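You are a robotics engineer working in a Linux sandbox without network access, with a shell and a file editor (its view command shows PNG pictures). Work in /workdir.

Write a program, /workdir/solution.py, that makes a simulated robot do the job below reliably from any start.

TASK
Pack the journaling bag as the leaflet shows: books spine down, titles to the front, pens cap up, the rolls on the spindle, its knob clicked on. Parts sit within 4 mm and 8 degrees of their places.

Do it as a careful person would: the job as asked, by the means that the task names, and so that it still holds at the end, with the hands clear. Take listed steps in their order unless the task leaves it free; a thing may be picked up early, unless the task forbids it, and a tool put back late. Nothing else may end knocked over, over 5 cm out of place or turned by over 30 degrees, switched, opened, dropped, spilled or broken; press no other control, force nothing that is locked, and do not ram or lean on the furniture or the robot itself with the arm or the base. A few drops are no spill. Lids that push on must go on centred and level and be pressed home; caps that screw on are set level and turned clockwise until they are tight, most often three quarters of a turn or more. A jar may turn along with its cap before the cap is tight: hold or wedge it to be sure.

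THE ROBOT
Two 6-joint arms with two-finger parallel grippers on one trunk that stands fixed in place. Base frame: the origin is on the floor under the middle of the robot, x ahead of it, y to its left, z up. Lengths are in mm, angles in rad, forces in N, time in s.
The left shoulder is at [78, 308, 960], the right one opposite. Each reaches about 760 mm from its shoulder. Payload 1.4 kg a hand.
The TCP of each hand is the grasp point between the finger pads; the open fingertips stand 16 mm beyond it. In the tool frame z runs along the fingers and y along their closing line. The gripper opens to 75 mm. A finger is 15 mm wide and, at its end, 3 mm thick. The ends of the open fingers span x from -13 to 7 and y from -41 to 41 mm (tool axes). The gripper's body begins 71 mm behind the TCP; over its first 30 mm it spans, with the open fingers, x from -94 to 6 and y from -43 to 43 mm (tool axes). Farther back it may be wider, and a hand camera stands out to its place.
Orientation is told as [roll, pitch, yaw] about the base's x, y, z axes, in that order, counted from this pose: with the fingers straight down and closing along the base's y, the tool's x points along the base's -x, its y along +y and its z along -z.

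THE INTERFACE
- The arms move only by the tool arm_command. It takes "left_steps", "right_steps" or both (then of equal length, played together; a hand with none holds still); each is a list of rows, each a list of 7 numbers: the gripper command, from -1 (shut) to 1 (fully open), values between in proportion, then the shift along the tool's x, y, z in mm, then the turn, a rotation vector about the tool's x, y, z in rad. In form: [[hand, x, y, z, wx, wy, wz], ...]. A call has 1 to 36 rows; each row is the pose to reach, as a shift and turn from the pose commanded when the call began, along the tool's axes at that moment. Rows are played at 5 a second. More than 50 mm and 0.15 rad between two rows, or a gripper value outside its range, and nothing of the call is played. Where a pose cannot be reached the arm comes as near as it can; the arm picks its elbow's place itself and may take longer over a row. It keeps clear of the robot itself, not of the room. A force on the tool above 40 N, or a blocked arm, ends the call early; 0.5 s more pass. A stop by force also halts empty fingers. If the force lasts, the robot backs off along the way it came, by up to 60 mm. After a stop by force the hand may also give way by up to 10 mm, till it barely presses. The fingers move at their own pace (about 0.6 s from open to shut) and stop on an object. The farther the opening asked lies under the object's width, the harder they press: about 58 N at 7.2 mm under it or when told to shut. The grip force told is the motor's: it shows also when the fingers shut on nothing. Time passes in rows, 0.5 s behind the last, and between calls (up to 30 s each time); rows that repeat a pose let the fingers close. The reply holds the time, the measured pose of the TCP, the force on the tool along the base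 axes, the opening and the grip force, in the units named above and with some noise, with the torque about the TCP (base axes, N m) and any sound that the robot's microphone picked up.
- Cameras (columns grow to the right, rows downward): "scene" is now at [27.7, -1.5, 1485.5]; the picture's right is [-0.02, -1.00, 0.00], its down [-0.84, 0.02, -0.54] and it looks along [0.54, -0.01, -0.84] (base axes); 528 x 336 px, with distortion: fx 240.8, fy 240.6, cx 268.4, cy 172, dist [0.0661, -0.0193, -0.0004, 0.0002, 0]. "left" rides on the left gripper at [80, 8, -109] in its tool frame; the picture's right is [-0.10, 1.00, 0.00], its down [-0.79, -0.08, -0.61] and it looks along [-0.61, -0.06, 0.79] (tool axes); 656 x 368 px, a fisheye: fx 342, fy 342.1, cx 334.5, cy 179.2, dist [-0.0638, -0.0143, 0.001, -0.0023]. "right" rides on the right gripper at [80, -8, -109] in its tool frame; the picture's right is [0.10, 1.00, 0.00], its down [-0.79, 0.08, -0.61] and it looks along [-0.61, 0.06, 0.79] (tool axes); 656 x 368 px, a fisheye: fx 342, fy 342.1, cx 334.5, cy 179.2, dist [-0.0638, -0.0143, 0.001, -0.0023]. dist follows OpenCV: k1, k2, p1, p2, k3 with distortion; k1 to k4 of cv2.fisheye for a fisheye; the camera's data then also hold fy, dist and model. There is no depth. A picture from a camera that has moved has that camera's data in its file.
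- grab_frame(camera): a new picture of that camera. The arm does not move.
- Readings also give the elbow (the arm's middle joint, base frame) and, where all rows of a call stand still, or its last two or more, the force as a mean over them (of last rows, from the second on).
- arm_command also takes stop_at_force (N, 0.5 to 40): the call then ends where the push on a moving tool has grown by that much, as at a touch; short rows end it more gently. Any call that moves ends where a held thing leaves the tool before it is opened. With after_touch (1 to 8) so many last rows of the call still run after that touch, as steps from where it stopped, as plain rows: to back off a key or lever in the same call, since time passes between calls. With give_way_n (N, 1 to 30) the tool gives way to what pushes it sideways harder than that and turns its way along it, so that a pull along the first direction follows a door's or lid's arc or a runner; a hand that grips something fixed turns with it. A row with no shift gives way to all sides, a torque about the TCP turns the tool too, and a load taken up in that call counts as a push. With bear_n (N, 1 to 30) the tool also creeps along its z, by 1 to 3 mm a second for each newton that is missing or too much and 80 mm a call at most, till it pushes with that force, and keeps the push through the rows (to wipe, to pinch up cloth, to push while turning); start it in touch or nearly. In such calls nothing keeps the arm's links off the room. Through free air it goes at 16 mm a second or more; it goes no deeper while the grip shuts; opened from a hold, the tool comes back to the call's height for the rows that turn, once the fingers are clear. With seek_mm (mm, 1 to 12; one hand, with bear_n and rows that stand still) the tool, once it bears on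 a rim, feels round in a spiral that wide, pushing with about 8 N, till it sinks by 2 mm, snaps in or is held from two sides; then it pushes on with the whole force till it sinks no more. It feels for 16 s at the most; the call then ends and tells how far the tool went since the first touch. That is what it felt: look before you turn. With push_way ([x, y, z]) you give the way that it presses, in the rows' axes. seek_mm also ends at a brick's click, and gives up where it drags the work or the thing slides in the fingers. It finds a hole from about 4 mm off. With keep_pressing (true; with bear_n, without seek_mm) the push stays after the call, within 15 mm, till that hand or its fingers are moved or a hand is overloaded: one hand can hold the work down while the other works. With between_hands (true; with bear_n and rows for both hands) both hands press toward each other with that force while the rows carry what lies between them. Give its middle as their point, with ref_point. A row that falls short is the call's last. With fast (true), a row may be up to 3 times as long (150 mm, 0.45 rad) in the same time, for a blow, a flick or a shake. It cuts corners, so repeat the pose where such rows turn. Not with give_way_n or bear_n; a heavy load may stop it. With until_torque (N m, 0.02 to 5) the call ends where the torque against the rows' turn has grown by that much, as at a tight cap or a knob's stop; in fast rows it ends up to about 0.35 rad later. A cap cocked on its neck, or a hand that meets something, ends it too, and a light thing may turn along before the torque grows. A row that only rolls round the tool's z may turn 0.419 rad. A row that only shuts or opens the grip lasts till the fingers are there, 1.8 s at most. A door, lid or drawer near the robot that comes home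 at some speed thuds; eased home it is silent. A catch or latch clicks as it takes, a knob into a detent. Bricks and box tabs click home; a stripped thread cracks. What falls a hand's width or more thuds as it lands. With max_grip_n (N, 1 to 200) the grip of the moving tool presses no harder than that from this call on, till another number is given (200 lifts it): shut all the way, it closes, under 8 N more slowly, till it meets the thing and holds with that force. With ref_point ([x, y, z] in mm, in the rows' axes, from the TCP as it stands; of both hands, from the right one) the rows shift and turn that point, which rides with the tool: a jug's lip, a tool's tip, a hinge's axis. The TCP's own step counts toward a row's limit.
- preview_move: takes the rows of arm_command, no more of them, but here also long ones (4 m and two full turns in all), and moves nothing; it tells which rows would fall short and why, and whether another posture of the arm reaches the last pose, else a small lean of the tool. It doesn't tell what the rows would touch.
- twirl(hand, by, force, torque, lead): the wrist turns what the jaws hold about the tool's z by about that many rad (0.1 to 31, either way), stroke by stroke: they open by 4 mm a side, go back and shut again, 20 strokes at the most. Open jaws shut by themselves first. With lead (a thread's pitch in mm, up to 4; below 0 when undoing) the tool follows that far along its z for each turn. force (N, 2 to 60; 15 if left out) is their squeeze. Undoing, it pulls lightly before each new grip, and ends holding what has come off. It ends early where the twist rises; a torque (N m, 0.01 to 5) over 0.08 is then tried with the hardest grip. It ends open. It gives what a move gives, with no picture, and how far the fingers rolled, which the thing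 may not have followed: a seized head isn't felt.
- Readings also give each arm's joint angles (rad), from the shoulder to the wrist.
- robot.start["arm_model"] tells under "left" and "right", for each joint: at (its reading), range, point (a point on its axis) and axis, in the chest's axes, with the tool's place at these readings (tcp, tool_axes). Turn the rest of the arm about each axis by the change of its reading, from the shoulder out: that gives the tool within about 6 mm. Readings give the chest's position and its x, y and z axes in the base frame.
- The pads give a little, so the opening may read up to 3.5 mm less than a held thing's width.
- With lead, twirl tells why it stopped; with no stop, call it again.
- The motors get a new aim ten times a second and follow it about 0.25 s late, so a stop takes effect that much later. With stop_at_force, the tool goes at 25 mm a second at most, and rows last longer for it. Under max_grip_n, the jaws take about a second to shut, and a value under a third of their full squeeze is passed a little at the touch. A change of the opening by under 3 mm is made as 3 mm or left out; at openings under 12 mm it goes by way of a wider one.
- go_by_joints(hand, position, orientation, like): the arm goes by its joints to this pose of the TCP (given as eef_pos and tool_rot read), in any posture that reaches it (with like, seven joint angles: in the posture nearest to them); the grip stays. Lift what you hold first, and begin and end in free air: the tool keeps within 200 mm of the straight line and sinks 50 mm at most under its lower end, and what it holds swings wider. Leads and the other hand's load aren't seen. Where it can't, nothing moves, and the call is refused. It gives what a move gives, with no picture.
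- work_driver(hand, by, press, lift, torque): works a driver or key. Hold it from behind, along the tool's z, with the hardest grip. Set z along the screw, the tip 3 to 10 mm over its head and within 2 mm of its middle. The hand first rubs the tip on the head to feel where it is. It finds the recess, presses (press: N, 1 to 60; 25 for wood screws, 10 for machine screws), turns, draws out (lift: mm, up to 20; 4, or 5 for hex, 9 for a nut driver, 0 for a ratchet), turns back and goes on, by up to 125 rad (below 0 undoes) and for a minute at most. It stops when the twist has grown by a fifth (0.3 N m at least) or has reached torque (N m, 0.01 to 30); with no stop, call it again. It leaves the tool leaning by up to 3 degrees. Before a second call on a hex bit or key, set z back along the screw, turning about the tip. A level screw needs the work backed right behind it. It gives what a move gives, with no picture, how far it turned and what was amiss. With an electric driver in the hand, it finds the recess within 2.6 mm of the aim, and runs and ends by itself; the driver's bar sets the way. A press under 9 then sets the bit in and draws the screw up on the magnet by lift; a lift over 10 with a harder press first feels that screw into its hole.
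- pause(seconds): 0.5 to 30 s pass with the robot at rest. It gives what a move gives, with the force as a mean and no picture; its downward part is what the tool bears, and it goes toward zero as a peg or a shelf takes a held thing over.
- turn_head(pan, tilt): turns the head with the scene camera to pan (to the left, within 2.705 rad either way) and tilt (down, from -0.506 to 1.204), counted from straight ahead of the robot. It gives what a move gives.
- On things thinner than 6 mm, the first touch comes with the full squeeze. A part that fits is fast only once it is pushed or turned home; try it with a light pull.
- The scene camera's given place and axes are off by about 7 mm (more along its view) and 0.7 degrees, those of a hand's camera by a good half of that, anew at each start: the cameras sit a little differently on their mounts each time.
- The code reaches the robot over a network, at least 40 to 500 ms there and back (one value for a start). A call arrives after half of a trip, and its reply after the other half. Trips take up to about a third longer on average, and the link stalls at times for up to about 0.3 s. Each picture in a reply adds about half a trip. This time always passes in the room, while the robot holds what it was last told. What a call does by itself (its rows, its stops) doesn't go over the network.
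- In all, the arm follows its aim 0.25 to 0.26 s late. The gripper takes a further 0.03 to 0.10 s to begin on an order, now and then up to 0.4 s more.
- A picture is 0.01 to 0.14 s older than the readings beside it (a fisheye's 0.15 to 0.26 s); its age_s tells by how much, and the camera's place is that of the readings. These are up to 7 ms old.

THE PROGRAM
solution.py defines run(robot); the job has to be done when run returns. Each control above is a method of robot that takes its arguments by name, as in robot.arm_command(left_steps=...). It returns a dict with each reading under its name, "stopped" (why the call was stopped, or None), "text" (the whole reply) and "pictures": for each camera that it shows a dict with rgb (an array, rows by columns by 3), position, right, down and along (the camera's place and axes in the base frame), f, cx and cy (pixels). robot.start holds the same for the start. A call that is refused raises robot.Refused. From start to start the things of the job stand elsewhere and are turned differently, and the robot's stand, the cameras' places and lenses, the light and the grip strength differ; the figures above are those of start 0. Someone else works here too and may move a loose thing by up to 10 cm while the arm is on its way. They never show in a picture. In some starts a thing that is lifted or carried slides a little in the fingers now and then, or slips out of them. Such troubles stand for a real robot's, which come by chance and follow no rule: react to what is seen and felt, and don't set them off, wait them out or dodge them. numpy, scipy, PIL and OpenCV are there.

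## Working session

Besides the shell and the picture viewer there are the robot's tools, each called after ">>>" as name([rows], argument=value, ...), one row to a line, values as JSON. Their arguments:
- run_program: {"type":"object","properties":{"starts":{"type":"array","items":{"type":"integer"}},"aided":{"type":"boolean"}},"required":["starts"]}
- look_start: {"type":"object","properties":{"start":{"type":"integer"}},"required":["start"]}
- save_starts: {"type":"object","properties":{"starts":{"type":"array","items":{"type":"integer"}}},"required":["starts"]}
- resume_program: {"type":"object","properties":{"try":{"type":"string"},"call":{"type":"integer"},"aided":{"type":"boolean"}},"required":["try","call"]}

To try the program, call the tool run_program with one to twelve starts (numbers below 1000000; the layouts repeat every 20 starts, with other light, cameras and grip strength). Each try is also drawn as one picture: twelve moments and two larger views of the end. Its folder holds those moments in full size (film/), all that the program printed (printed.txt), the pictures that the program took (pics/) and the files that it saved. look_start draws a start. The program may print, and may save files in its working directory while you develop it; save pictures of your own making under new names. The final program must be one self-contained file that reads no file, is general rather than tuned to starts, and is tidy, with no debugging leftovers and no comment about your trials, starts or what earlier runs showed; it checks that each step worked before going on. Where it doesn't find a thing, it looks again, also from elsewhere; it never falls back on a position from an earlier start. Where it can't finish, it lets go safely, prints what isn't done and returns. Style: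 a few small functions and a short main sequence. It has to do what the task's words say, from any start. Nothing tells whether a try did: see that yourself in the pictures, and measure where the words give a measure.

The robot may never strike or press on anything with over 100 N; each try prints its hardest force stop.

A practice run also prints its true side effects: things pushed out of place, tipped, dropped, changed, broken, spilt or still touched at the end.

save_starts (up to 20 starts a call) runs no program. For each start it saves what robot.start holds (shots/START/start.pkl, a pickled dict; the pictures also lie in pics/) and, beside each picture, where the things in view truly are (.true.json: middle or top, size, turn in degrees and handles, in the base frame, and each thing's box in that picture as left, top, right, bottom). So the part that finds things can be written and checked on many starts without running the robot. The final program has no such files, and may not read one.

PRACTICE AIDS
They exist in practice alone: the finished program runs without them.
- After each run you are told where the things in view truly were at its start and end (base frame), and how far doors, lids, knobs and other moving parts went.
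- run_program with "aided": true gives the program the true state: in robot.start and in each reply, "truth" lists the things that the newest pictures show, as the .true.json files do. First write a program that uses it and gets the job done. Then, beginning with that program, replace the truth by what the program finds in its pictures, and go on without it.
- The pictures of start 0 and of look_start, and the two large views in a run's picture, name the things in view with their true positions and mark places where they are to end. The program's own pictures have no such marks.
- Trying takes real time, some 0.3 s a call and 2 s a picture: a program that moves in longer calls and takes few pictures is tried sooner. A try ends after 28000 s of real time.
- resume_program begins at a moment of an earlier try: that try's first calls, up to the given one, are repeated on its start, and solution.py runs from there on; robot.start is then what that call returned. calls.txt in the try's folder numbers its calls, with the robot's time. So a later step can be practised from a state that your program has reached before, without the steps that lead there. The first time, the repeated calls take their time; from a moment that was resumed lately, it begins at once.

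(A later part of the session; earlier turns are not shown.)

```bash
cd /workdir; cat src/p4_belief.py src/p5_vision.py
```

```text
# ---------------------------------------------------------------- what is known, and how well

def sigmas(along, up, tip, turn):
    """Standard deviations of a pose: sideways, upward, tipping and turning."""
    return np.array([along, along, up, tip, tip, turn], float)


def covariance(spread):
    """A spread is a row of standard deviations, or a matrix whose columns are such steps."""
    root = np.diag(spread) if np.ndim(spread) == 1 else spread
    return root @ root.T


class Belief:
    """A Kalman filter over the errors of all nodes: arms, cameras and things."""

    def __init__(self):
        self.cov, self.nodes = np.zeros((0, 0)), []

    def enrol(self, node, spread):
        count = len(self.cov)
        self.cov = np.pad(self.cov, (0, len(spread)))
        self.nodes.append(node)
        slots = np.arange(count, count + len(spread))
        self.fade(slots, spread)
        return slots

    def fade(self, slots, spread, keep=0.0):
        """Keep only a share of what is known of some numbers."""
        self.cov[slots] *= keep
        self.cov[:, slots] *= keep
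        self.loosen(slots, np.sqrt(1 - keep ** 2) * np.asarray(spread))

    def loosen(self, slots, spread):
        self.cov[np.ix_(slots, slots)] += covariance(spread)

    def spread_of(self, slope):
        return slope @ self.cov @ slope.T

    def fuse(self, slope, info, pull, final=True):
        """Take in a measurement of `slope @ errors`, given as information matrix and vector.
        One that isn't final only moves the estimates."""
        link = self.cov @ slope.T
        gain = link @ inverse(np.eye(len(info)) + info @ slope @ link)
        if final:
            self.cov -= gain @ info @ link.T
            self.cov = (self.cov + self.cov.T) / 2
        for node in self.nodes:
            node.absorb(gain[node.slots] @ pull)


class Node:
    """A frame with an uncertain pose on its carrier, or in the room where it has none."""

    def __init__(self, belief, local, spread, carrier=None):
        self.belief, self.local, self.carrier = belief, local, carrier
        self.slots = belief.enrol(self, spread)

    @property
    def pose(self):
        return self.local if self.carrier is None else self.carrier.pose @ self.local

    def slope(self):
        """How the pose, in its own axes, depends on the belief's errors."""
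        slope = np.zeros((6, len(self.belief.cov)))
        slope[:, self.slots] = np.eye(6)
        return slope if self.carrier is None else slope + adjoint(inverse(self.local)) @ self.carrier.slope()

    def slope_from(self, other):
        return self.slope() - adjoint(inverse(self.pose) @ other.pose) @ other.slope()

    def absorb(self, step):
        self.local = self.local @ pose_of(step)

    def put(self, local, spread, carrier=None):
        self.local, self.carrier = local, carrier
        self.belief.fade(self.slots, spread)

    def loosen(self, spread):
        self.belief.loosen(self.slots, spread)


class Thing(Node):
    """A node with a shape; its origin lies under its middle, with x along its length and y to its back."""

    def __init__(self, belief, name, shape):
        super().__init__(belief, np.eye(4), np.zeros(6))
        self.name, self.shape, self.found = name, shape, False

    def put(self, local, spread, carrier=None):
        super().put(local, spread, carrier)
        self.found = True


class ArmModel:
    """Where a tool truly is for its joint readings. The unknowns are joint offsets, the base's
    place, sag under gravity, play in the first joint and a small rest that changes along the way."""
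    WANDER = np.array([0.5, 0.5, 0.5, 0.003, 0.003, 0.003])
    SPREAD = np.r_[[0.035] * 6, 4, 4, 4, 0.02, 0.02, 0.01, [0.015] * 4, 0.002, WANDER]

    def __init__(self, belief, side):
        self.belief, self.side = belief, side
        self.errors = np.zeros(len(self.SPREAD))
        self.errors[16] = -0.0027
        self.slots = belief.enrol(self, self.SPREAD)
        self.joints, self.swing, self.pose = None, 0.0, None

    def true_pose(self, joints, errors=None):
        errors = self.errors if errors is None else errors
        shoulder, elbow, wrist, tool = link_frames(self.side, joints)
        hand = apply(tool, [(-44, 0, -100)])[..., 0, :]
        outward = spin(2, self.side * joints[..., 0])[..., :3, :2]
        out = [np.einsum('...i,...ij->...j', p - arm_base(self.side)[:3, 3], outward)
               for p in (elbow[..., :3, 3], wrist[..., :3, 3], hand)]
        levers = np.stack([out[0][..., 0] + out[2][..., 0], out[2][..., 0] - out[0][..., 0],
                           out[2][..., 0] - out[1][..., 0], out[2][..., 1]], -1) / (700, 400, 200, 200)
        bent = joints + errors[..., :6]
        bent[..., 1:5] += levers * errors[..., 12:16]
        bent[..., 0] += self.swing * errors[..., 16]
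        base = arm_base(self.side)
        return base @ pose_of(errors[..., 6:12]) @ inverse(base) @ forward(self.side, bent) @ pose_of(errors[..., 17:])

    def joints_for(self, pose):
        """The joint readings at which the tool truly has this pose."""
        aim = pose
        for _ in range(4):
            joints = backward(self.side, aim)
            aim = forward(self.side, joints) @ inverse(self.true_pose(joints)) @ pose
        return backward(self.side, aim)

    def read(self, reading):
        joints = backward(self.side, reading)
        if self.joints is not None:
            way = np.linalg.norm(step_of(inverse(forward(self.side, self.joints)) @ reading) * (1, 1, 1, 200, 200, 200))
            keep = np.exp(-max(way - 0.3, 0) / 150)
            self.errors[17:] *= keep
            self.belief.fade(self.slots[17:], self.WANDER, keep)
            self.swing = np.clip(self.swing + (joints[0] - self.joints[0]) / 0.0027, -1, 1)
        self.joints, self.pose = joints, self.true_pose(joints)

    def slope(self):
        nudges = np.diag(self.SPREAD * 1e-3)
        slope = np.zeros((6, len(self.belief.cov)))
        slope[:, self.slots] = step_of(inverse(self.pose) @ self.true_pose(self.joints, self.errors + nudges)).T / nudges.diagonal()
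        return slope

    def absorb(self, step):
        self.errors += step
        self.pose = self.true_pose(self.joints)


# ---------------------------------------------------------------- fitting outlines to pictures

TONE_AXES = np.array([[0.3, 1.8, 0.9], [0.5, -1.8, 0.9], [0.2, 0.0, -1.8]], np.float32)
MODEL_ERROR = np.diag(np.square([0.12, 0.12, 0.25, 0.002, 0.002, 0.001]))
RANDOM = np.random.default_rng(0)


def tone(rgb):
    """Brightness and two colour differences; their contrasts don't depend on exposure or colour cast."""
    return np.log(np.asarray(rgb, np.float32) + 12) @ TONE_AXES


def lookup(image, pixels):
    pixels = pixels.astype(np.float32)
    rows = pixels.reshape(-1, pixels.shape[-2], 2)
    values = [cv2.remap(image, rows[i:i + 30000], None, cv2.INTER_LINEAR, borderMode=cv2.BORDER_REPLICATE)
              for i in range(0, len(rows), 30000)]
    return np.concatenate(values).reshape(pixels.shape[:-1] + image.shape[2:])


def given_pose(picture):
    pose = shift(*picture['position'])
    pose[:3, :3] = Rotation.from_matrix(np.c_[picture['right'], picture['down'], picture['along']]).as_matrix()
    return pose


class View:
    """A picture with the pose it was taken from, made `shrink` times smaller."""

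    def __init__(self, picture, pose, shrink=1):
        self.picture, self.pose, self.lens = picture, pose, np.array(picture['dist'], float)
        self.fisheye = picture['model'] == 'fisheye'
        self.focal = np.array([picture['f'], picture['fy']]) / shrink
        self.middle = (np.array([picture['cx'], picture['cy']]) + 0.5) / shrink - 0.5
        rgb = cv2.resize(np.asarray(picture['rgb'], np.float32), None, fx=1 / shrink, fy=1 / shrink, interpolation=cv2.INTER_AREA)
        self.size = np.array(rgb.shape[1::-1])
        self.rgb = cv2.GaussianBlur(rgb, (0, 0), 0.6)
        self.tones, self.soft_tones = tone(self.rgb), cv2.GaussianBlur(tone(rgb), (0, 0), 1.1)

    def project(self, points):
        """The pixels of points given in the camera's axes."""
        across, k = np.linalg.norm(points[..., :2], axis=-1, keepdims=True) + 1e-9, self.lens
        angle = np.arctan2(across, points[..., 2:])
        if self.fisheye:
            radius = angle * np.polyval([k[3], k[2], k[1], k[0], 1], np.minimum(angle, 1.2) ** 2)
        else:
            radius = np.tan(np.minimum(angle, 1.2))
            radius = radius * np.polyval([k[4], k[1], k[0], 1], np.minimum(radius, 1.8) ** 2)
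        return points[..., :2] / across * radius * self.focal + self.middle

    def depth_map(self, scene):
        """How far the nearest of the scene's shapes is at and round each pixel."""
        angles = np.linspace(0, 1.05, 50)
        radii = (self.project(np.c_[np.sin(angles), 0 * angles, np.cos(angles)]) - self.middle)[:, 0] / self.focal[0]
        grid = np.stack(np.meshgrid(*[(np.arange(n) + 0.5) * size / n - 0.5 for n, size in zip((164, 92), self.size)]), -1)
        grid = (grid.reshape(-1, 2) - self.middle) / self.focal
        angle = np.interp(np.linalg.norm(grid, axis=1), radii, angles)[:, None]
        rays = np.c_[unit(grid) * np.sin(angle), np.cos(angle)] @ self.pose[:3, :3].T
        depth, colour = cast(scene, self.pose[:3, 3], rays)
        depth = np.where((colour == TABLE_COLOUR).all(1), 3000, depth).reshape(92, 164).astype(np.float32)
        return cv2.resize(cv2.erode(depth, np.ones((3, 3))), tuple(self.size), interpolation=cv2.INTER_NEAREST)

    def shows(self, pixels, border=3):
        inside = ((pixels > border) & (pixels < self.size - 1 - border)).all(-1)
        return inside & (np.linalg.norm((pixels - self.middle) / self.focal, axis=-1) < (0.93 if self.fisheye else 2))


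def dot(a, b):
    return np.einsum('...i,...i', a, b)


def agreement(inner, outer, own, expected):
    """From 0 to 1: how much the tones on both sides of an edge show the contrast expected there,
    or at least the thing's own tone against some other background."""
    seen, due = inner - outer, dot(expected, expected)
    power = dot(seen, seen)
    contrast = np.exp(-(power + due - 2 * dot(seen, expected)) / (0.15 + 0.9 * due))
    leeway = 1 / (np.float32([0.7, 0.1, 0.1]) + np.float32([0, 0.25, 0.25]) * dot(own[..., 1:], own[..., 1:])[..., None])
    colour = np.exp(-dot((inner - own) ** 2, leeway)) - np.exp(-dot((outer - own) ** 2, leeway))
    return power / (power + 0.003 + 0.03 * np.minimum(due, 1)) * np.maximum(contrast, 0.8 * colour)


class Outline:
    """The edges that a shape should show in a view, with the contrast expected across each."""

    def __init__(self, view, shape, pose, scene=(), most=500):
        self.view, self.seen_as = view, inverse(view.pose) @ pose
        eye = inverse(self.seen_as)[:3, 3]
        points, runs = np.swapaxes(shape.contours(eye), 0, 1)
        pixels = self.project(points)
        along = self.project(points + runs) - pixels
        length = np.linalg.norm(along, axis=1) * view.shows(pixels)
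        gap = max(2.5, length.sum() / most / 2)
        picked = np.diff(np.floor(np.cumsum(length) / gap), prepend=0) > 0
        points, runs, pixels, along = points[picked], runs[picked], pixels[picked], along[picked]
        normals = unit(along[:, ::-1] * (1, -1))
        aside = unit(np.cross(points - eye, runs))
        aside *= 1.5 / (((self.project(points + aside) - pixels) * normals).sum(1, keepdims=True) + 1e-9)
        sights = apply(pose, np.vstack([points, points + aside, points - aside])) - view.pose[:3, 3]
        depth, colour = cast([(shape, pose), *scene], view.pose[:3, 3], unit(sights))
        depth, tones = depth.reshape(3, -1), tone(colour).reshape(3, -1, 3)
        inward = np.where(depth[1] < depth[2], 1, -1).astype(np.float32)[:, None]
        own, expected = np.where(inward > 0, tones[1], tones[2]), (tones[1] - tones[2]) * inward
        distance, normals = np.linalg.norm(points - eye, axis=1), normals * inward
        strength = np.linalg.norm(expected, axis=1)
        kept = (depth[0] > distance - 1) & (depth.min(0) > distance - 40) & (strength > 0.08)
        self.points, self.pixels, self.normals, self.expected = points[kept], pixels[kept], normals[kept], expected[kept]
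        self.own, self.distance, self.weights = own[kept], distance[kept], np.tanh(strength[kept] / 0.4) * gap / 2.5
        self.length = self.weights.sum() * 2.5
        lens = np.stack([self.project(self.points + 0.1 * axis) - self.pixels for axis in np.eye(3)], -1) / 0.1
        self.slopes = np.concatenate([lens, -lens @ skew(self.points)], -1)     # pixels per step of the pose

    def project(self, points):
        return self.view.project(apply(self.seen_as, points))

    def moved(self, steps):
        return self.pixels.astype(np.float32) + np.tensordot(steps, self.slopes, (1, 2)).astype(np.float32)

    def rate(self, steps):
        """How well the picture bears out each edge after each of some steps of the pose."""
        pixels, aside = self.moved(steps), 1.7 * self.normals.astype(np.float32)
        inner, outer = lookup(self.view.soft_tones, pixels + aside), lookup(self.view.soft_tones, pixels - aside)
        return agreement(inner, outer, self.own, self.expected)

    def match(self, step, reach):
        """How far the picture's edges lie from the outline after a step, and how like it they are."""
        along = np.arange(-reach - 1.5, reach + 1.6, 0.5)
        strips = self.moved(step[None])[0, :, None] + self.normals[:, None] * along[:, None]
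        tones, rgb = lookup(self.view.tones, strips), lookup(self.view.rgb, strips)
        like = agreement(tones[:, 6:], tones[:, :-6], self.own[:, None], self.expected[:, None])
        rise = np.linalg.norm(rgb[:, 2:] - rgb[:, :-2], axis=-1)
        before, peak, after = rise[:, 1:-3], rise[:, 2:-2], rise[:, 3:-1]
        like = like * ((peak >= before) & (peak > after))
        best = np.arange(len(like)), (like * np.sqrt(peak) * np.exp(-(along[3:-3] / reach) ** 2)).argmax(1)
        fraction = (before - after)[best] / np.minimum((before + after - 2 * peak)[best], -1e-6)
        return along[3:-3][best[1]] + 0.25 * np.clip(fraction, -1, 1), like[best]


def align(view, shape, pose, spread, scene):
    """The step of the pose, within its covariance, after which the outline fits best."""
    values, vectors = np.linalg.eigh(spread)
    root, best = vectors * np.sqrt(np.maximum(values, 0)), np.zeros(6)
    for scale in (1.4, 0.5, 0.2, 0.08):
        outline = Outline(view, shape, pose @ pose_of(root @ best), scene, most=200)
        if len(outline.weights) < 8:
            break
        effect = np.einsum('nij,ni->nj', outline.slopes, outline.normals) @ root * scale
        pixels = np.linalg.svd(effect, compute_uv=False) / np.sqrt(len(effect))
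        if pixels[0] < 0.6:
            break
        tries = RANDOM.normal(size=(int(min(60 * np.prod(1 + pixels), 6000)), 6)) * scale
        tries[0] = 0
        fit = outline.rate(tries @ root.T) @ outline.weights / outline.weights.sum()
        best = best + tries[(fit - 0.003 * np.square(best + tries).sum(1)).argmax()]
    return root @ best


@dataclass
class Fit:
    """An outline's fit: the step to the pose seen, what the picture tells of that step, the share
    of the outline that was found, and the outline's length in pixels."""
    step: np.ndarray
    info: np.ndarray
    pull: np.ndarray
    quality: float
    length: float


def fit_outline(view, shape, pose, spread, scene):
    start = align(view, shape, pose, spread, scene)
    outline = Outline(view, shape, pose @ pose_of(start), scene)
    if len(outline.weights) < 8:
        return Fit(start, np.zeros((6, 6)), np.zeros(6), 0.0, 0.0)
    effect, step = np.einsum('nij,ni->nj', outline.slopes, outline.normals), np.zeros(6)
    for reach in (3.0, 2.0, 1.5, 1.5):
        offsets, like = outline.match(step, reach)
        offsets = offsets + effect @ step
        for _ in range(3):
            miss = offsets - effect @ step
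            weights = like / (1 + (miss / (0.3 * reach)) ** 2) / 0.6 ** 2
            info = effect.T * weights @ effect
            pull = effect.T * weights @ offsets + info @ start
            step = spread @ np.linalg.solve(np.eye(6) + info @ spread, pull) - start
    quality = like * np.exp(-miss ** 2) @ outline.weights / outline.weights.sum()
    damping = inverse(np.eye(6) + info @ MODEL_ERROR)
    return Fit(start + step, damping @ info, damping @ pull, quality, outline.length)


def search(view, shape, scene, region, turns, cell):
    """The best poses of a shape that stands on the table within a region (x from, to, y from, to),
    as a list of score and pose; what the scene hides is left out."""
    rows, columns = np.indices(view.size[::-1])
    hidden = view.depth_map(scene) * view.shows(np.stack([columns, rows], -1))
    found = []
    for x, y in itertools.product(np.arange(region[0] + cell / 2, region[1] + cell / 2, cell),
                                  np.arange(region[2] + cell / 2, region[3] + cell / 2, cell)):
        middle = apply(inverse(view.pose), [(x, y, TABLE_Z)])
        if not view.shows(view.project(middle))[0]:
            continue
        ticks = np.linspace(-cell / 2, cell / 2, int(cell * view.focal[0] / np.linalg.norm(middle) / 2) + 2)
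        shifts = np.stack(np.meshgrid(ticks, ticks, [0.0]), -1).reshape(-1, 3)
        for yaw in turns:
            outline = Outline(view, shape, on_table(x, y, yaw), most=80)
            if len(outline.weights) >= 8:
                steps = np.c_[shifts @ spin(2, yaw)[:3, :3], 0 * shifts]
                weights = (lookup(hidden, outline.moved(steps)) > outline.distance - 10) * outline.weights
                scores = (outline.rate(steps) * weights).sum(1) / (weights.sum(1) + 0.3 * outline.weights.sum() + 4)
                found.append((scores.max(), on_table(x, y, yaw) @ pose_of(steps[scores.argmax()])))
    return sorted(found, key=lambda entry: -entry[0])
```

```bash
cd /workdir; cat src/p6_arms.py src/p7_paths.py
```

```text
# ---------------------------------------------------------------- driving an arm

JOINT_RANGE = np.array([[-2.5, -1.45, 0.42, -1.5, 0.1, -2.0], [2.9, 2.0, 2.9, 1.5, 3.04, 2.0]])
FRICTION = np.array([5, 14, 8, 7, 6, 6]) / 1000     # how far each joint trails its command
SHAKE = np.array([9, 25, 22, 16, 14, 16]) / 1000    # a swing that just overcomes it
WIDE_OPEN = 75.0
PAD = 8.0           # the middle of the finger pads lies this far beyond the TCP


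def leeway(joints):
    """How far joint angles lie within their range."""
    return np.minimum(joints - JOINT_RANGE[0], JOINT_RANGE[1] - joints).min(-1)


def way_along(poses):
    """The way gone along a row of poses; a turn counts as at the end of a long lever."""
    steps = step_of(inverse(poses[:-1]) @ poses[1:])
    return np.r_[0, np.cumsum(np.maximum(np.linalg.norm(steps[:, :3], axis=1), 330 * np.linalg.norm(steps[:, 3:], axis=1)))]


class Arm(ArmModel):
    """An arm with its gripper and camera; `aim` holds the joint angles last commanded."""

    def __init__(self, robot, belief, name):
        super().__init__(belief, 1 if name == 'right' else -1)
        self.robot, self.name, self.held = robot, name, None
        self.note(robot.start)
        self.mount = inverse(forward(self.side, self.joints)) @ given_pose(robot.start['pictures'][name])
        self.camera = Node(belief, self.mount, [2, 2, 4, 0.005, 0.005, 0.005], self)
        self.aim, self.asked, self.trail = self.joints, WIDE_OPEN, np.zeros(6)

    @property
    def shape(self):
        return gripper_shape(self.side, round(self.opening, 1))

    @property
    def meant(self):
        """The pose that the tool is meant to have."""
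        return self.true_pose(self.aim - self.trail)

    def note(self, reply):
        reading = shift(*reply[self.name + '_eef_pos'])
        reading[:3, :3] = Rotation.from_euler('xyz', reply[self.name + '_tool_rot']).as_matrix()
        self.read(reading @ DOWN)
        self.reply, self.opening = reply, reply[self.name + '_gripper_width']
        self.force = np.array(reply[self.name + '_force'])

    def play(self, path, **options):
        """Command joint angles row by row. Tells whether all were played."""
        for rows in np.array_split(path, (len(path) + 35) // 36):
            steps = step_of(inverse(forward(self.side, self.aim)) @ forward(self.side, rows))
            steps = np.c_[np.full(len(rows), self.asked / WIDE_OPEN * 2 - 1), steps]
            self.note(self.robot.arm_command(**{self.name + '_steps': steps.tolist()}, **options))
            self.aim = rows[-1]
            if self.reply['stopped']:
                self.aim, self.trail = self.joints, np.zeros(6)
                return False
        return True

    def paced(self, path, pace):
        """Rows along a path of joint angles, `pace` apart, that start and end gently."""
        path = np.vstack([self.aim - self.trail, path])
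        way = way_along(forward(self.side, path)) + 1e-6 * np.arange(len(path))
        count = int(way[-1] / pace) + 3
        speed = np.minimum(np.minimum(np.arange(count), np.arange(count)[::-1]) + 1, 3)
        return np.stack([np.interp(np.cumsum(speed) / speed.sum() * way[-1], way, joint) for joint in path.T], 1)

    def follow(self, path, pace=32.0, **options):
        """Go along a path of joint angles, with each joint led by as much as it trails."""
        rows = self.paced(path, pace)
        leads = []
        for move in np.diff(np.vstack([self.aim - self.trail, rows]), axis=0):
            self.trail = np.clip(self.trail + 3 * move, -FRICTION, FRICTION)
            leads.append(self.trail)
        rows = rows + leads
        return self.play(np.vstack([rows, rows[-1]]), **options)

    def settle(self, goal, within, tries=2):
        """Come to rest at some joint angles: a fading swing works the friction out of the joints.
        Gives the miss, measured at the foot of what is held."""
        point = [(0, 0, PAD) if self.held is None else self.held.local[:3, 3]]
        place = lambda joints: apply(forward(self.side, joints), point)[..., 0, :]
        signs = np.array(list(itertools.product([1], *[(-1, 1)] * 5)))
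        swing = SHAKE * signs[np.linalg.norm(place(goal + signs * (SHAKE - FRICTION)) - place(goal), axis=1).argmin()]
        for _ in range(tries):
            miss = np.linalg.norm((place(self.joints) - place(goal)) * (1, 1, 0.4))
            if miss < within:
                break
            self.trail = np.zeros(6)
            self.play(goal + swing * (np.linspace(1, 0, 13) * (-1) ** np.arange(13))[:, None])
            # What is left after the swing is mostly sag under the load, so the aim counts as that much off.
            self.aim = self.aim + (self.joints - self.aim) * min(np.linalg.norm(place(self.joints) - place(goal)) / 3, 0.9)
        return np.linalg.norm((place(self.joints) - place(goal)) * (1, 1, 0.4))

    def set_grip(self, opening, **options):
        self.asked = float(np.clip(opening, 0, WIDE_OPEN))
        self.play(np.tile(self.aim, (3, 1)), **options)

    def photo(self):
        picture = self.robot.grab_frame(camera=self.name)['pictures'][self.name]
        self.read(given_pose(picture) @ inverse(self.mount))
        return View(picture, self.camera.pose)


# ---------------------------------------------------------------- keeping clear of things

MARGIN = 22.0       # the room kept round the hand on its way
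# Frame, low and high corner and rounding of the table, the robot's plate, its mast and its arms' feet.
FIXED = [(np.eye(4), (160, -2000, 0), (2000, 2000, TABLE_Z), 0), (np.eye(4), (-200, -450, 0), (160, 450, 870), 0),
         (np.eye(4), (-70, -50, 0), (30, 50, 1600), 50), *[(shift(60, y), (-55, -55, 0), (55, 55, 1000), 55) for y in (-300, 300)]]


def blocks_of(thing):
    """Boxes, some with rounded corners, that hold a thing; the bag's are its deck, walls and spindle."""
    bodies = thing.shape.solids[1:-1] if thing.name == 'bag' else [thing.shape]
    return [(thing.pose, body.low * (1, 1, 0), body.high, (body.high - body.low)[:2].min() / 2 * body.round) for body in bodies]


def clearance(balls, blocks):
    """The least room between sets of balls (x, y, z, radius) and blocks; more than 40 mm counts as 40."""
    flat = balls.reshape(-1, 4).astype(np.float32)
    room = np.full(len(flat), 40.0)
    for pose, low, high, rounding in blocks:
        middle, half = apply(pose, [np.add(low, high) / 2])[0], np.subtract(high, low) / 2
        extent = np.abs(pose[:3, :3]) @ half + 40
        near = np.flatnonzero(flat[:, 2] - flat[:, 3] < middle[2] + extent[2])
        for axis in (1, 0):
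            near = near[np.abs(flat[near, axis] - middle[axis]) - flat[near, 3] < extent[axis]]
        x, y, z = (np.abs((flat[near, :3] - middle) @ pose[:3, :3]) - half + (rounding, rounding, 0)).T
        aside = beyond(x, y) - rounding
        room[near] = np.minimum(room[near], beyond(aside, z) - flat[near, 3])
    return room.reshape(balls.shape[:-1]).min(-1, initial=40.0)


def beyond(a, b):
    """The distance from a corner, given those from its two faces."""
    return np.hypot(np.maximum(a, 0), np.maximum(b, 0)) + np.minimum(np.maximum(a, b), 0)


@functools.cache
def hand_balls(side, opening):
    """Balls that fill the fingers, the palm, the wrist and the camera, in the tool's axes."""
    balls = []
    for z in (14.5, 10, 4, -2, -9, -17, -26, -37, -50):
        far, inner, outer = [np.interp(-z, [-cut[0] for cut in FINGER], [cut[k] for cut in FINGER]) for k in (1, 2, 3)]
        radius = (outer - inner) / 2
        balls += [(x, way * (opening / 2 + inner + radius), z, radius) for way in (-1, 1)
                  for x in np.linspace(far + radius, 6 - radius, int((6 - far) / (2 * radius + 3)) + 2)]
    balls += [(x, y, -83, 20) for x in (-76, -44, -12) for y in (-30, 0, 30)]
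    balls += [(-44, 0, -125, 40), (-44, 0, -170, 45), (80, -8 * side, -115, 26), (40, 0, -130, 20)]
    return np.array(balls)


def carried(poses, balls):
    return np.concatenate([apply(poses, balls[:, :3]), np.broadcast_to(balls[:, 3:], poses.shape[:-2] + (len(balls), 1))], -1)


def arm_balls(arm, joints, opening, load=None):
    """Balls that fill the forearm, the hand and what it holds, for each set of joint angles."""
    _, elbow, wrist, _ = link_frames(arm.side, joints)
    hand = hand_balls(arm.side, round(opening))
    if load is not None:
        skin = load.shape.skin[::len(load.shape.skin) // 150 + 1]
        hand = np.vstack([hand, np.c_[apply(load.local, skin), np.zeros(len(skin))]])
    return np.concatenate([carried(arm.true_pose(joints), hand), carried(wrist, np.array([(0, 0, 0, 50), (0, 0, -50, 50)])),
                           carried(elbow, np.array([(x, 0, 60, 50) for x in (120, 180)]))], -2)


def reach_for(arm, poses, pivot, leans):
    """Joint angles for tool poses, and how far each had to lean. Where the reach runs out, the tool
    leans outward about a pivot that rides with it, by the first of the leans that will do."""
    pivots = np.einsum('...ij,...j', poses[..., :3, :3], pivot) + poses[..., :3, 3]
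    outward = shift(*pivots.T) @ spin(2, np.arctan2(*(pivots - arm_base(arm.side)[:3, 3]).T[1::-1]))
    joints, leant = np.full((len(poses), 6), 9.0), np.zeros(len(poses))
    for lean in leans:
        short = np.flatnonzero(leeway(joints) < 0)
        if len(short):
            tried = arm.joints_for(outward[short] @ spin(1, -lean) @ inverse(outward[short]) @ poses[short])
            better = leeway(tried) > leeway(joints[short]) - 1e-9
            joints[short[better]], leant[short[better]] = tried[better], lean
    return joints, leant


def column(arm, pose, heights):
    """Joint angles for the tool at some heights above a pose; it leans about the foot of what it holds."""
    pivot = (0, 0, PAD) if arm.held is None else arm.held.local[:3, 3]
    joints, _ = reach_for(arm, shift(z=np.array(heights, float)) @ pose, pivot, np.linspace(0, 1, 30) ** 2)
    return np.clip(joints, *JOINT_RANGE)


def route(arm, goal, blocks):
    """A path of joint angles up as far as needed, across, and down toward a tool pose for as long
    as there is room all round."""
    heights = np.arange(0, 300, 10.0)
    ends = [column(arm, pose, heights) for pose in (arm.meant, goal)]
    rooms = [clearance(arm_balls(arm, end, arm.asked, arm.held), blocks) for end in ends]
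    free = [np.flatnonzero(room >= min(MARGIN, room.max())) for room in rooms]
    best = -np.inf, None
    for up, down in sorted(itertools.product(*[np.r_[levels[::3], levels[-1]] for levels in free]), key=sum):
        across = np.linspace(ends[0][up], ends[1][down], int(np.abs(ends[0][up] - ends[1][down]).max() / 0.04) + 2)
        room = clearance(arm_balls(arm, across, arm.asked, arm.held), blocks).min()
        if room > best[0]:
            best = room, np.vstack([ends[0][:up], across, ends[1][free[1][0]:down][::-1]])
        if room >= MARGIN:
            break
    return best[1]


def vantage(arm, target, distance, blocks, used=()):
    """A tool pose that points at a target from a distance, if possible from above and unlike those used."""
    slants = np.radians([0, 12, 24, 36, 48, 60])[:, None, None]
    ways, rolls = np.radians(np.arange(0, 360, 30))[:, None], np.radians(np.arange(0, 360, 20))
    poses = (shift(*target) @ spin(2, ways) @ spin(1, slants) @ spin(2, rolls) @ DOWN @ shift(z=-distance)).reshape(-1, 4, 4)
    joints = arm.joints_for(poses)
    poses, joints = poses[leeway(joints) > 0.03], joints[leeway(joints) > 0.03]
    if not len(poses):
        return None
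    eyes = apply(poses, [arm.mount[:3, 3]])[:, 0]
    sights = np.linspace(target, eyes, 30, axis=1)[:, 3:]
    costs = 4 * (1 + poses[:, 2, 2]) + 0.1 * joints[:, 5] ** 2
    costs += np.maximum(MARGIN + 5 - clearance(arm_balls(arm, joints, WIDE_OPEN), blocks), 0)
    costs += 1.5 * (clearance(np.pad(sights, ((0, 0), (0, 0), (0, 1))), blocks[1:]) < 3)
    for pose in used:
        costs += 2 * np.exp(-np.square(eyes - apply(pose, [arm.mount[:3, 3]])).sum(1) / 130 ** 2)
    return poses[costs.argmin()] if costs.min() < 12 else None


# ---------------------------------------------------------------- choosing how to hold a part

@dataclass
class Grips:
    """Ways to hold a part: the tool's poses in the part's axes, the widths gripped, and how awkward each is."""
    poses: np.ndarray
    widths: np.ndarray
    costs: np.ndarray


@functools.cache
def grips_for(shape):
    poses, widths, costs = [], [], []
    height, skin = shape.high[2], shape.skin[::len(shape.skin) // 600 + 1]
    depths = [depth for depth in (9, 14, 22, 35, 50) if depth < height - 25] or [4]
    for turn, depth in itertools.product(spin(2, np.arange(1 if shape.round else 4) * np.pi / 2), depths):
        length, width, _ = np.ptp(apply(inverse(turn), shape.edges[shape.edges[:, 0, 2] > height - depth - 9, 0]), axis=0)
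        for aside, tilt in itertools.product(np.unique(np.linspace(-1, 1, 5) * (length > 60) * (length / 2 - 14)),
                                             np.radians(np.arange(-90, 91, 7.5)) if width < 45 else ()):
            pose = turn @ shift(aside, 0, height - depth) @ spin(1, tilt) @ DOWN @ shift(z=-PAD)
            x, _, z = apply(inverse(pose), skin).T
            if ((z < -55) & (x > -102) & (x < 14)).any() or (np.hypot(x - 80, z + 115) < 34).any():
                continue
            foot = apply(inverse(pose), [(0, 0, 0)])[0]
            unseen = length < 60 and (80 - foot[0]) / (109 + foot[2]) < 0.17
            poses.append(pose), widths.append(width)
            costs.append(1.5 * tilt ** 2 + (aside / 55) ** 2 + 0.4 * (depth < 14) + depth / 150 + 1.5 * unseen + 0.5 * (width > 1.2 * length))
    return Grips(np.array(poses), np.array(widths), np.array(costs))


def rate_holds(arm, grips, poses, blocks, depth, slack, gaps=None):
    """For each grip: what it costs to hold a part at the best of some poses, `depth` down in a hole,
    with the fingers `slack` wider; that pose; and the gap by which the hand has to stay above it.
    With gaps the part is set down, without it is picked up."""
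    tools = (poses[None] @ grips.poses[:, None]).reshape(-1, 4, 4)
    feet, widths = np.repeat(inverse(grips.poses)[:, :3, 3], len(poses), 0), np.repeat(grips.widths.round(), len(poses))
    leans = np.array([0, 0.025, 0.05, 0.075]) * (3 if gaps is None and depth == 0 else 1)
    pivots, gaps = (np.array([0, 0, PAD]), [0]) if gaps is None else (feet, gaps)
    above, _ = reach_for(arm, shift(z=depth + 10.0) @ tools, feet, [0, leans[-1] + 0.04])
    costs = np.full((len(tools), len(gaps)), np.inf)
    for k, gap in enumerate(gaps):
        joints, lean = reach_for(arm, shift(z=gap) @ tools, pivots, leans)
        for width in np.unique(widths):
            able = (leeway(joints) >= 0) & (leeway(above) >= 0) & (widths == width)
            if able.any():
                balls = arm_balls(arm, joints[able], width + slack)
                room = np.where(clearance(balls, blocks[:1]) > 0, clearance(balls, blocks[1:]), -1)
                costs[able, k] = (np.exp((4 - room) / 3) + 30 * (room < 0) + gap / 12 + 2.5 * lean[able] / leans[-1]
                                  + np.exp(-leeway(joints[able]) / 0.08))
    costs = costs.reshape(len(grips.poses), -1)
    return costs.min(1), poses[costs.argmin(1) // len(gaps)], np.array(gaps)[costs.argmin(1) % len(gaps)]
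```

```bash
cd /workdir; cat src/p8_room.py src/p9_job.py; cat dev/build.sh dev/hook.py dev/e1.py
```

```text
# ---------------------------------------------------------------- finding and following the things

CARRIERS = ('bag', 'rack', 'block')
WORK_AREA = (200, 800, -600, 600)
SURE = 0.3          # an outline counts as found when this share of it shows


class Room:
    """The robot and what it knows of the things before it."""

    def __init__(self, robot):
        self.robot, self.belief = robot, Belief()
        self.arms = [Arm(robot, self.belief, name) for name in ('left', 'right')]
        shapes = {'bag': bag_shape(), 'rack': rack_shape(), 'block': block_shape()} | part_shapes()
        self.things = {name: Thing(self.belief, name, shape) for name, shape in shapes.items()}
        self.bag, self.floor = self.things['bag'], 960.0
        self.head = Node(self.belief, np.eye(4), np.zeros(6))

    def known(self, without=None):
        return [thing for thing in self.things.values() if thing.found and thing is not without]

    def scene(self, without=None):
        return [(body.shape, body.pose) for body in self.arms + self.known(without)]

    def blocks(self, without=None):
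        """All that a hand has to keep clear of."""
        standing = [thing for thing in self.known(without) if thing.carrier not in self.arms]
        unknown = [(np.eye(4), (160, -2000, 0), (2000, 2000, self.floor - MARGIN), 0)]
        return FIXED + unknown + [block for thing in standing for block in blocks_of(thing)]

    def go(self, arm, goal):
        """Bring a tool to a pose, or as near above it as there is room, with the other arm out of the way."""
        for other in self.arms:
            if other is not arm:
                self.park(other)
        return arm.follow(route(arm, goal, self.blocks()))

    def park(self, arm):
        rest = shift(190, -510 * arm.side, 1030) @ spin(2, -arm.side) @ DOWN
        if np.linalg.norm(arm.pose[:3, 3] - rest[:3, 3]) > 60:
            arm.follow(route(arm, rest, self.blocks()))

    def head_view(self):
        for arm in self.arms:
            self.park(arm)
        self.robot.turn_head(pan=0.0, tilt=1.0)
        picture = self.robot.grab_frame(camera='scene')['pictures']['scene']
        self.head.put(given_pose(picture), [5, 5, 7, 0.01, 0.01, 0.01])
        return View(picture, self.head.pose)

    def fit(self, view, camera, thing, extra=np.zeros(6)):
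        view.pose = camera.pose
        spread = self.belief.spread_of(thing.slope_from(camera)) + covariance(extra)
        return fit_outline(view, thing.shape, thing.pose, spread, self.scene(thing))

    def track(self, view, camera, thing, doubt):
        """Bring a thing's pose up to date from a view; it may have shifted by `doubt`. Gives the fit."""
        fit = self.fit(view, camera, thing)
        if fit.length < 60:
            return fit
        if fit.quality < 0.55:
            other = self.fit(view, camera, thing, doubt)
            if other.quality > max(SURE, 1.25 * fit.quality) and other.length > 60:
                thing.loosen(doubt)
                fit = other
        if fit.quality > SURE and np.abs(fit.step * (1, 1, 1, 100, 100, 100)).max() > 3:
            self.belief.fuse(thing.slope_from(camera), fit.info, fit.pull, final=False)
            fit = self.fit(view, camera, thing)
        if fit.quality > SURE:
            self.belief.fuse(thing.slope_from(camera), fit.info, fit.pull)
        return fit

    def look(self, arm, *parts):
        """Take a picture with a hand's camera and follow the carriers and some parts in it."""
        view = arm.photo()
        things = [self.things[name] for name in CARRIERS] + list(parts)
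        return {thing.name: self.track(view, arm.camera, thing, self.doubt(thing)) for thing in things if thing.found}

    def doubt(self, thing):
        """How far a thing may have been nudged, or have slid in the fingers."""
        if thing.carrier in self.arms:
            return adjoint(inverse(thing.local)) * (3, 0.2, 5, 0.003, 0.1, 0.003)
        if thing.carrier is None:
            return sigmas(5, 0, 0, 0 if thing.shape.round else 10 / thing.shape.radius ** 1.1)
        return sigmas(1, 3, 0.03, 0)

    def find_carriers(self):
        """Find the bag, the rack and the block from the head, and with them the parts that they hold."""
        view = self.head_view()
        coarse, spread = View(view.picture, view.pose, 2), sigmas(12, 7, 0.012, 0.1)
        for name in CARRIERS:
            carrier, parts = self.things[name], {part: at for part, (home, at) in homes().items() if home == name}
            shape = Shape(*carrier.shape.solids, *[solid.moved(at) for part, at in parts.items() for solid in self.things[part].shape.solids])
            guesses = search(coarse, shape, self.scene(), WORK_AREA, np.radians(np.arange(0, 360, 12)), 300)[:30]
            fit, pose = max(((fit_outline(view, shape, pose, covariance(spread), self.scene()), pose) for _, pose in guesses),
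                            key=lambda entry: entry[0].quality)
            pose = pose @ pose_of(fit.step)
            carrier.put(on_table(*pose[:2, 3], heading(pose)), sigmas(15, 0.3, 0.002, 0.05))
            for part, at in parts.items():
                self.things[part].put(at, sigmas(0.7, 0.3, 0.025, 0 if self.things[part].shape.round else 0.01), carrier)
            self.track(view, self.head, carrier, np.zeros(6))

    def calibrate(self, arm):
        """Learn the errors of an arm and its camera from views of the fingers and the carriers."""
        used = []
        for name in ('bag', 'bag', 'rack' if arm.side < 0 else 'block', 'bag'):
            used.append(vantage(arm, self.things[name].pose[:3, 3] + (0, 0, 50), 210, self.blocks(), used))
            self.go(arm, used[-1])
            view = arm.photo()
            if len(used) == 1:
                slope = -adjoint(arm.camera.local) @ arm.camera.slope_from(arm)
                fit = fit_outline(view, arm.shape, arm.pose, self.belief.spread_of(slope), [])
                if fit.quality > SURE:
                    self.belief.fuse(slope, fit.info, fit.pull)
            for name in CARRIERS:
                self.track(view, arm.camera, self.things[name], np.zeros(6))


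# ---------------------------------------------------------------- moving one part

@dataclass
class Plan:
    """Which arm takes a part, with the tool's pose in the part's axes and the width gripped."""
    cost: float
    arm: Arm
    grip: np.ndarray
    width: float


def turned(pose, turns):
    return pose @ spin(2, np.arange(turns) * 2 * np.pi / turns)


def gaps_for(place):
    return [gap for gap in (0, 5, 10, 16, 22) if gap <= place.depth / 2]


def depth_of(part):
    """How deep a part stands in its hole."""
    return 0 if part.carrier is None else part.carrier.shape.high[2] - part.local[2, 3]


def plan_move(room, part, place):
    grips, blocks, plans = grips_for(part.shape), room.blocks(part), []
    for arm in room.arms:
        pick, poses, _ = rate_holds(arm, grips, turned(part.pose, place.turns), blocks, depth_of(part), 12)
        put, _, _ = rate_holds(arm, grips, turned(room.bag.pose @ place.pose, place.turns), blocks, place.depth, 5, gaps_for(place))
        best = (grips.costs + pick + put).argmin()
        plans.append(Plan((grips.costs + pick + put)[best], arm, inverse(part.pose) @ poses[best] @ grips.poses[best], grips.widths[best]))
    return min(plans, key=lambda plan: plan.cost)


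def slide(arm, pose, height, pace):
    """Move the tool straight up or down to a height above a pose."""
    start = arm.meant[2, 3] - pose[2, 3]
    return arm.follow(column(arm, pose, np.linspace(start, height, int(abs(height - start) / 8) + 2)), pace)


def pinched(arm, part):
    """A part's pose in the tool's axes once the fingers have centred it and set it square to themselves."""
    local = inverse(arm.pose) @ part.pose
    across = unit(local[1, :3] * (1, 1, 0))
    across = local[:3, :3] @ (across if part.shape.round else across.round())
    local = pose_of(np.r_[0, 0, 0, np.cross(across, (0, 1, 0))]) @ local
    return shift(y=-local[1, 3]) @ local


def take(room, part, plan):
    arm, depth = plan.arm, depth_of(part)
    arm.asked = plan.width + 16
    room.go(arm, part.pose @ plan.grip)
    room.look(arm, part)
    slide(arm, part.pose @ plan.grip, 0, 14)
    room.look(arm, part)
    arm.settle(column(arm, part.pose @ plan.grip, [0])[0], 1.5)
    local = pinched(arm, part)
    arm.set_grip(0)
    part.put(local, adjoint(inverse(local)) * (0.8, 0.2, 0.8, 0.003, 0.012, 0.003), arm)
    arm.held = part
    slide(arm, arm.meant, depth + 12, 10)


def run(robot):
    pass
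#!/bin/bash
# build.sh [experiment.py] : dev build of solution.py
cd /workdir; cat src/p[0-9]*.py dev/hook.py ${1:+dev/$1} > solution.py; python -c "compile(open('solution.py').read(),'s','exec')"


# ================================================================ development hook
import pickle, time, traceback, sys, os
np.set_printoptions(suppress=True, linewidth=170, precision=1)
LOG = []; REAL = {}
def say(*a): print(f'[{len(LOG)}]', *a, flush=True)
class Spy:
    def __init__(s, robot): s.r, s.start, s.Refused = robot, robot.start, robot.Refused
    def __getattr__(s, name):
        if name.startswith('__'): raise AttributeError(name)
        def call(**kw):
            t0 = time.time(); r = getattr(s.r, name)(**kw); REAL[name] = REAL.get(name, 0) + time.time() - t0
            slim = dict(r)
            if 'pictures' in r: slim['pictures'] = {k: {**p, 'rgb': cv2.imencode('.png', np.asarray(p['rgb']))[1]} for k, p in r['pictures'].items()}
            LOG.append((name, kw, slim)); s.last = r
            if r.get('stopped'): say('STOPPED', r['stopped'])
            return r
        return call
    def __reduce__(s): return (int, (0,))
def wrap(owner, name, after):
    old = getattr(owner, name) if not isinstance(owner, dict) else owner[name]
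    def new(*a, **k):
        r = old(*a, **k); after(r, *a, **k); return r
    setattr(owner, name, new) if not isinstance(owner, dict) else owner.__setitem__(name, new)
SHOTS = []
def after_track(fit, room, view, camera, thing, doubt):
    if not SHOTS or SHOTS[-1]['call'] != len(LOG): SHOTS.append(dict(call=len(LOG), fits={}))
    s = SHOTS[-1]; s['fits'][thing.name] = (fit.quality, fit.length, fit.step)
    s['camera'] = camera.pose; s['poses'] = {t.name: t.pose for t in room.known()}; s['arms'] = [(a.side, a.opening, a.pose) for a in room.arms]
wrap(Room, 'track', after_track)
def fits(): return ' '.join(f"{n[:6]}:{q:.2f}/{l:.0f}/{np.linalg.norm(st[:3]):.1f}" for n, (q, l, st) in SHOTS[-1]['fits'].items() if l > 60 or n not in CARRIERS)
wrap(Room, 'look', lambda r, room, arm, *p: say('look', arm.name[0], fits()))
def register():
    import types
    m = types.ModuleType('<run_path>'); m.__dict__.update(globals()); sys.modules['<run_path>'] = m
def checkpoint(room, tag):
    if 'run_path' in __name__: register(); pickle.dump(room, open(f'ck_{len(LOG)}.pkl', 'wb')); say('checkpoint', tag)
def restore(robot, run, call):
    import glob
    register(); room = pickle.load(open(glob.glob(f'/workdir/runs/{run:03d}_*')[0] + f'/ck_{call}.pkl', 'rb'))
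    room.robot = robot; LOG.extend([None] * call)
    for a in room.arms: a.robot = robot
    return room
_run = run
def run(robot):
    spy = Spy(robot); t0 = time.time()
    try: globals().get('experiment', _run)(spy)
    except BaseException: traceback.print_exc(file=sys.stdout)
    say(f'end real {time.time() - t0:.0f}s cpu {time.process_time():.0f}s', {k: round(v) for k, v in REAL.items()})
    if 'run_path' in __name__: pickle.dump(dict(start=robot.start, log=LOG, shots=SHOTS), open('log.pkl', 'wb'))

def off(room, part, seat):
    s = step_of(inverse(room.bag.pose @ seat) @ part.pose); return f'xyz {s[:3]} deg {np.degrees(s[3:])} F {part.carrier.force if part.carrier in room.arms else ""}'
def insert(room, arm, part, place):
    grips = Grips(inverse(part.local)[None], np.array([arm.opening]), np.zeros(1))
    cost, poses, gaps = rate_holds(arm, grips, turned(room.bag.pose @ place.pose, place.turns), room.blocks(), place.depth, 5, gaps_for(place))
    seat, gap = inverse(room.bag.pose) @ poses[0], gaps[0]
    say('put cost', cost, 'gap', gap, 'opening', arm.opening)
    tool = lambda: room.bag.pose @ seat @ inverse(part.local)
    room.go(arm, tool()); room.look(arm, part); say('above', off(room, part, seat))
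    slide(arm, tool(), place.depth + 7, 10); say('hover', off(room, part, seat))
    arm.settle(column(arm, tool(), [place.depth + 6])[0], 0.5, 1); say('settled', off(room, part, seat))
    room.look(arm, part); say('seen', off(room, part, seat)); checkpoint(room, part.name)
    for attempt in range(4):
        arm.settle(column(arm, tool(), [place.depth + 5])[0], 0.5, 2); say('settled', off(room, part, seat))
        slide(arm, tool(), place.depth - 12, 3); say('pushed', off(room, part, seat))
        if (inverse(room.bag.pose @ seat) @ part.pose)[2, 3] < place.depth - 5: break
        room.look(arm, part); say('contact', off(room, part, seat))
        slide(arm, tool(), place.depth + 6, 5)
    slide(arm, tool(), gap - (6 if gap == 0 else 0), 6); say('down', off(room, part, seat))
    room.look(arm, part)
    arm.set_grip(arm.opening + 7); arm.held = None
    part.put(seat, sigmas(0.7, 3, 0.025, 0 if part.shape.round else 0.01), room.bag)
    slide(arm, arm.meant, 45, 12); room.look(arm, part); say('left', off(room, part, seat))
def experiment(robot):
    room = Room(robot); room.find_carriers(); say('head', fits())
    for arm in room.arms: room.calibrate(arm)
    room.floor = 0; checkpoint(room, 'cal')
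    for name, place in leaflet().items():
        part = room.things[name]
        if name in ('ticket album', 'pocket diary', 'eraser', 'paste stick', 'ruler', 'red pen'):
            plan = plan_move(room, part, place); say('====', name, plan.arm.name, f'{plan.cost:.1f} w{plan.width:.0f}', plan.grip[:3, 3], plan.grip[:3, 2])
            take(room, part, plan); insert(room, plan.arm, part, place)
```

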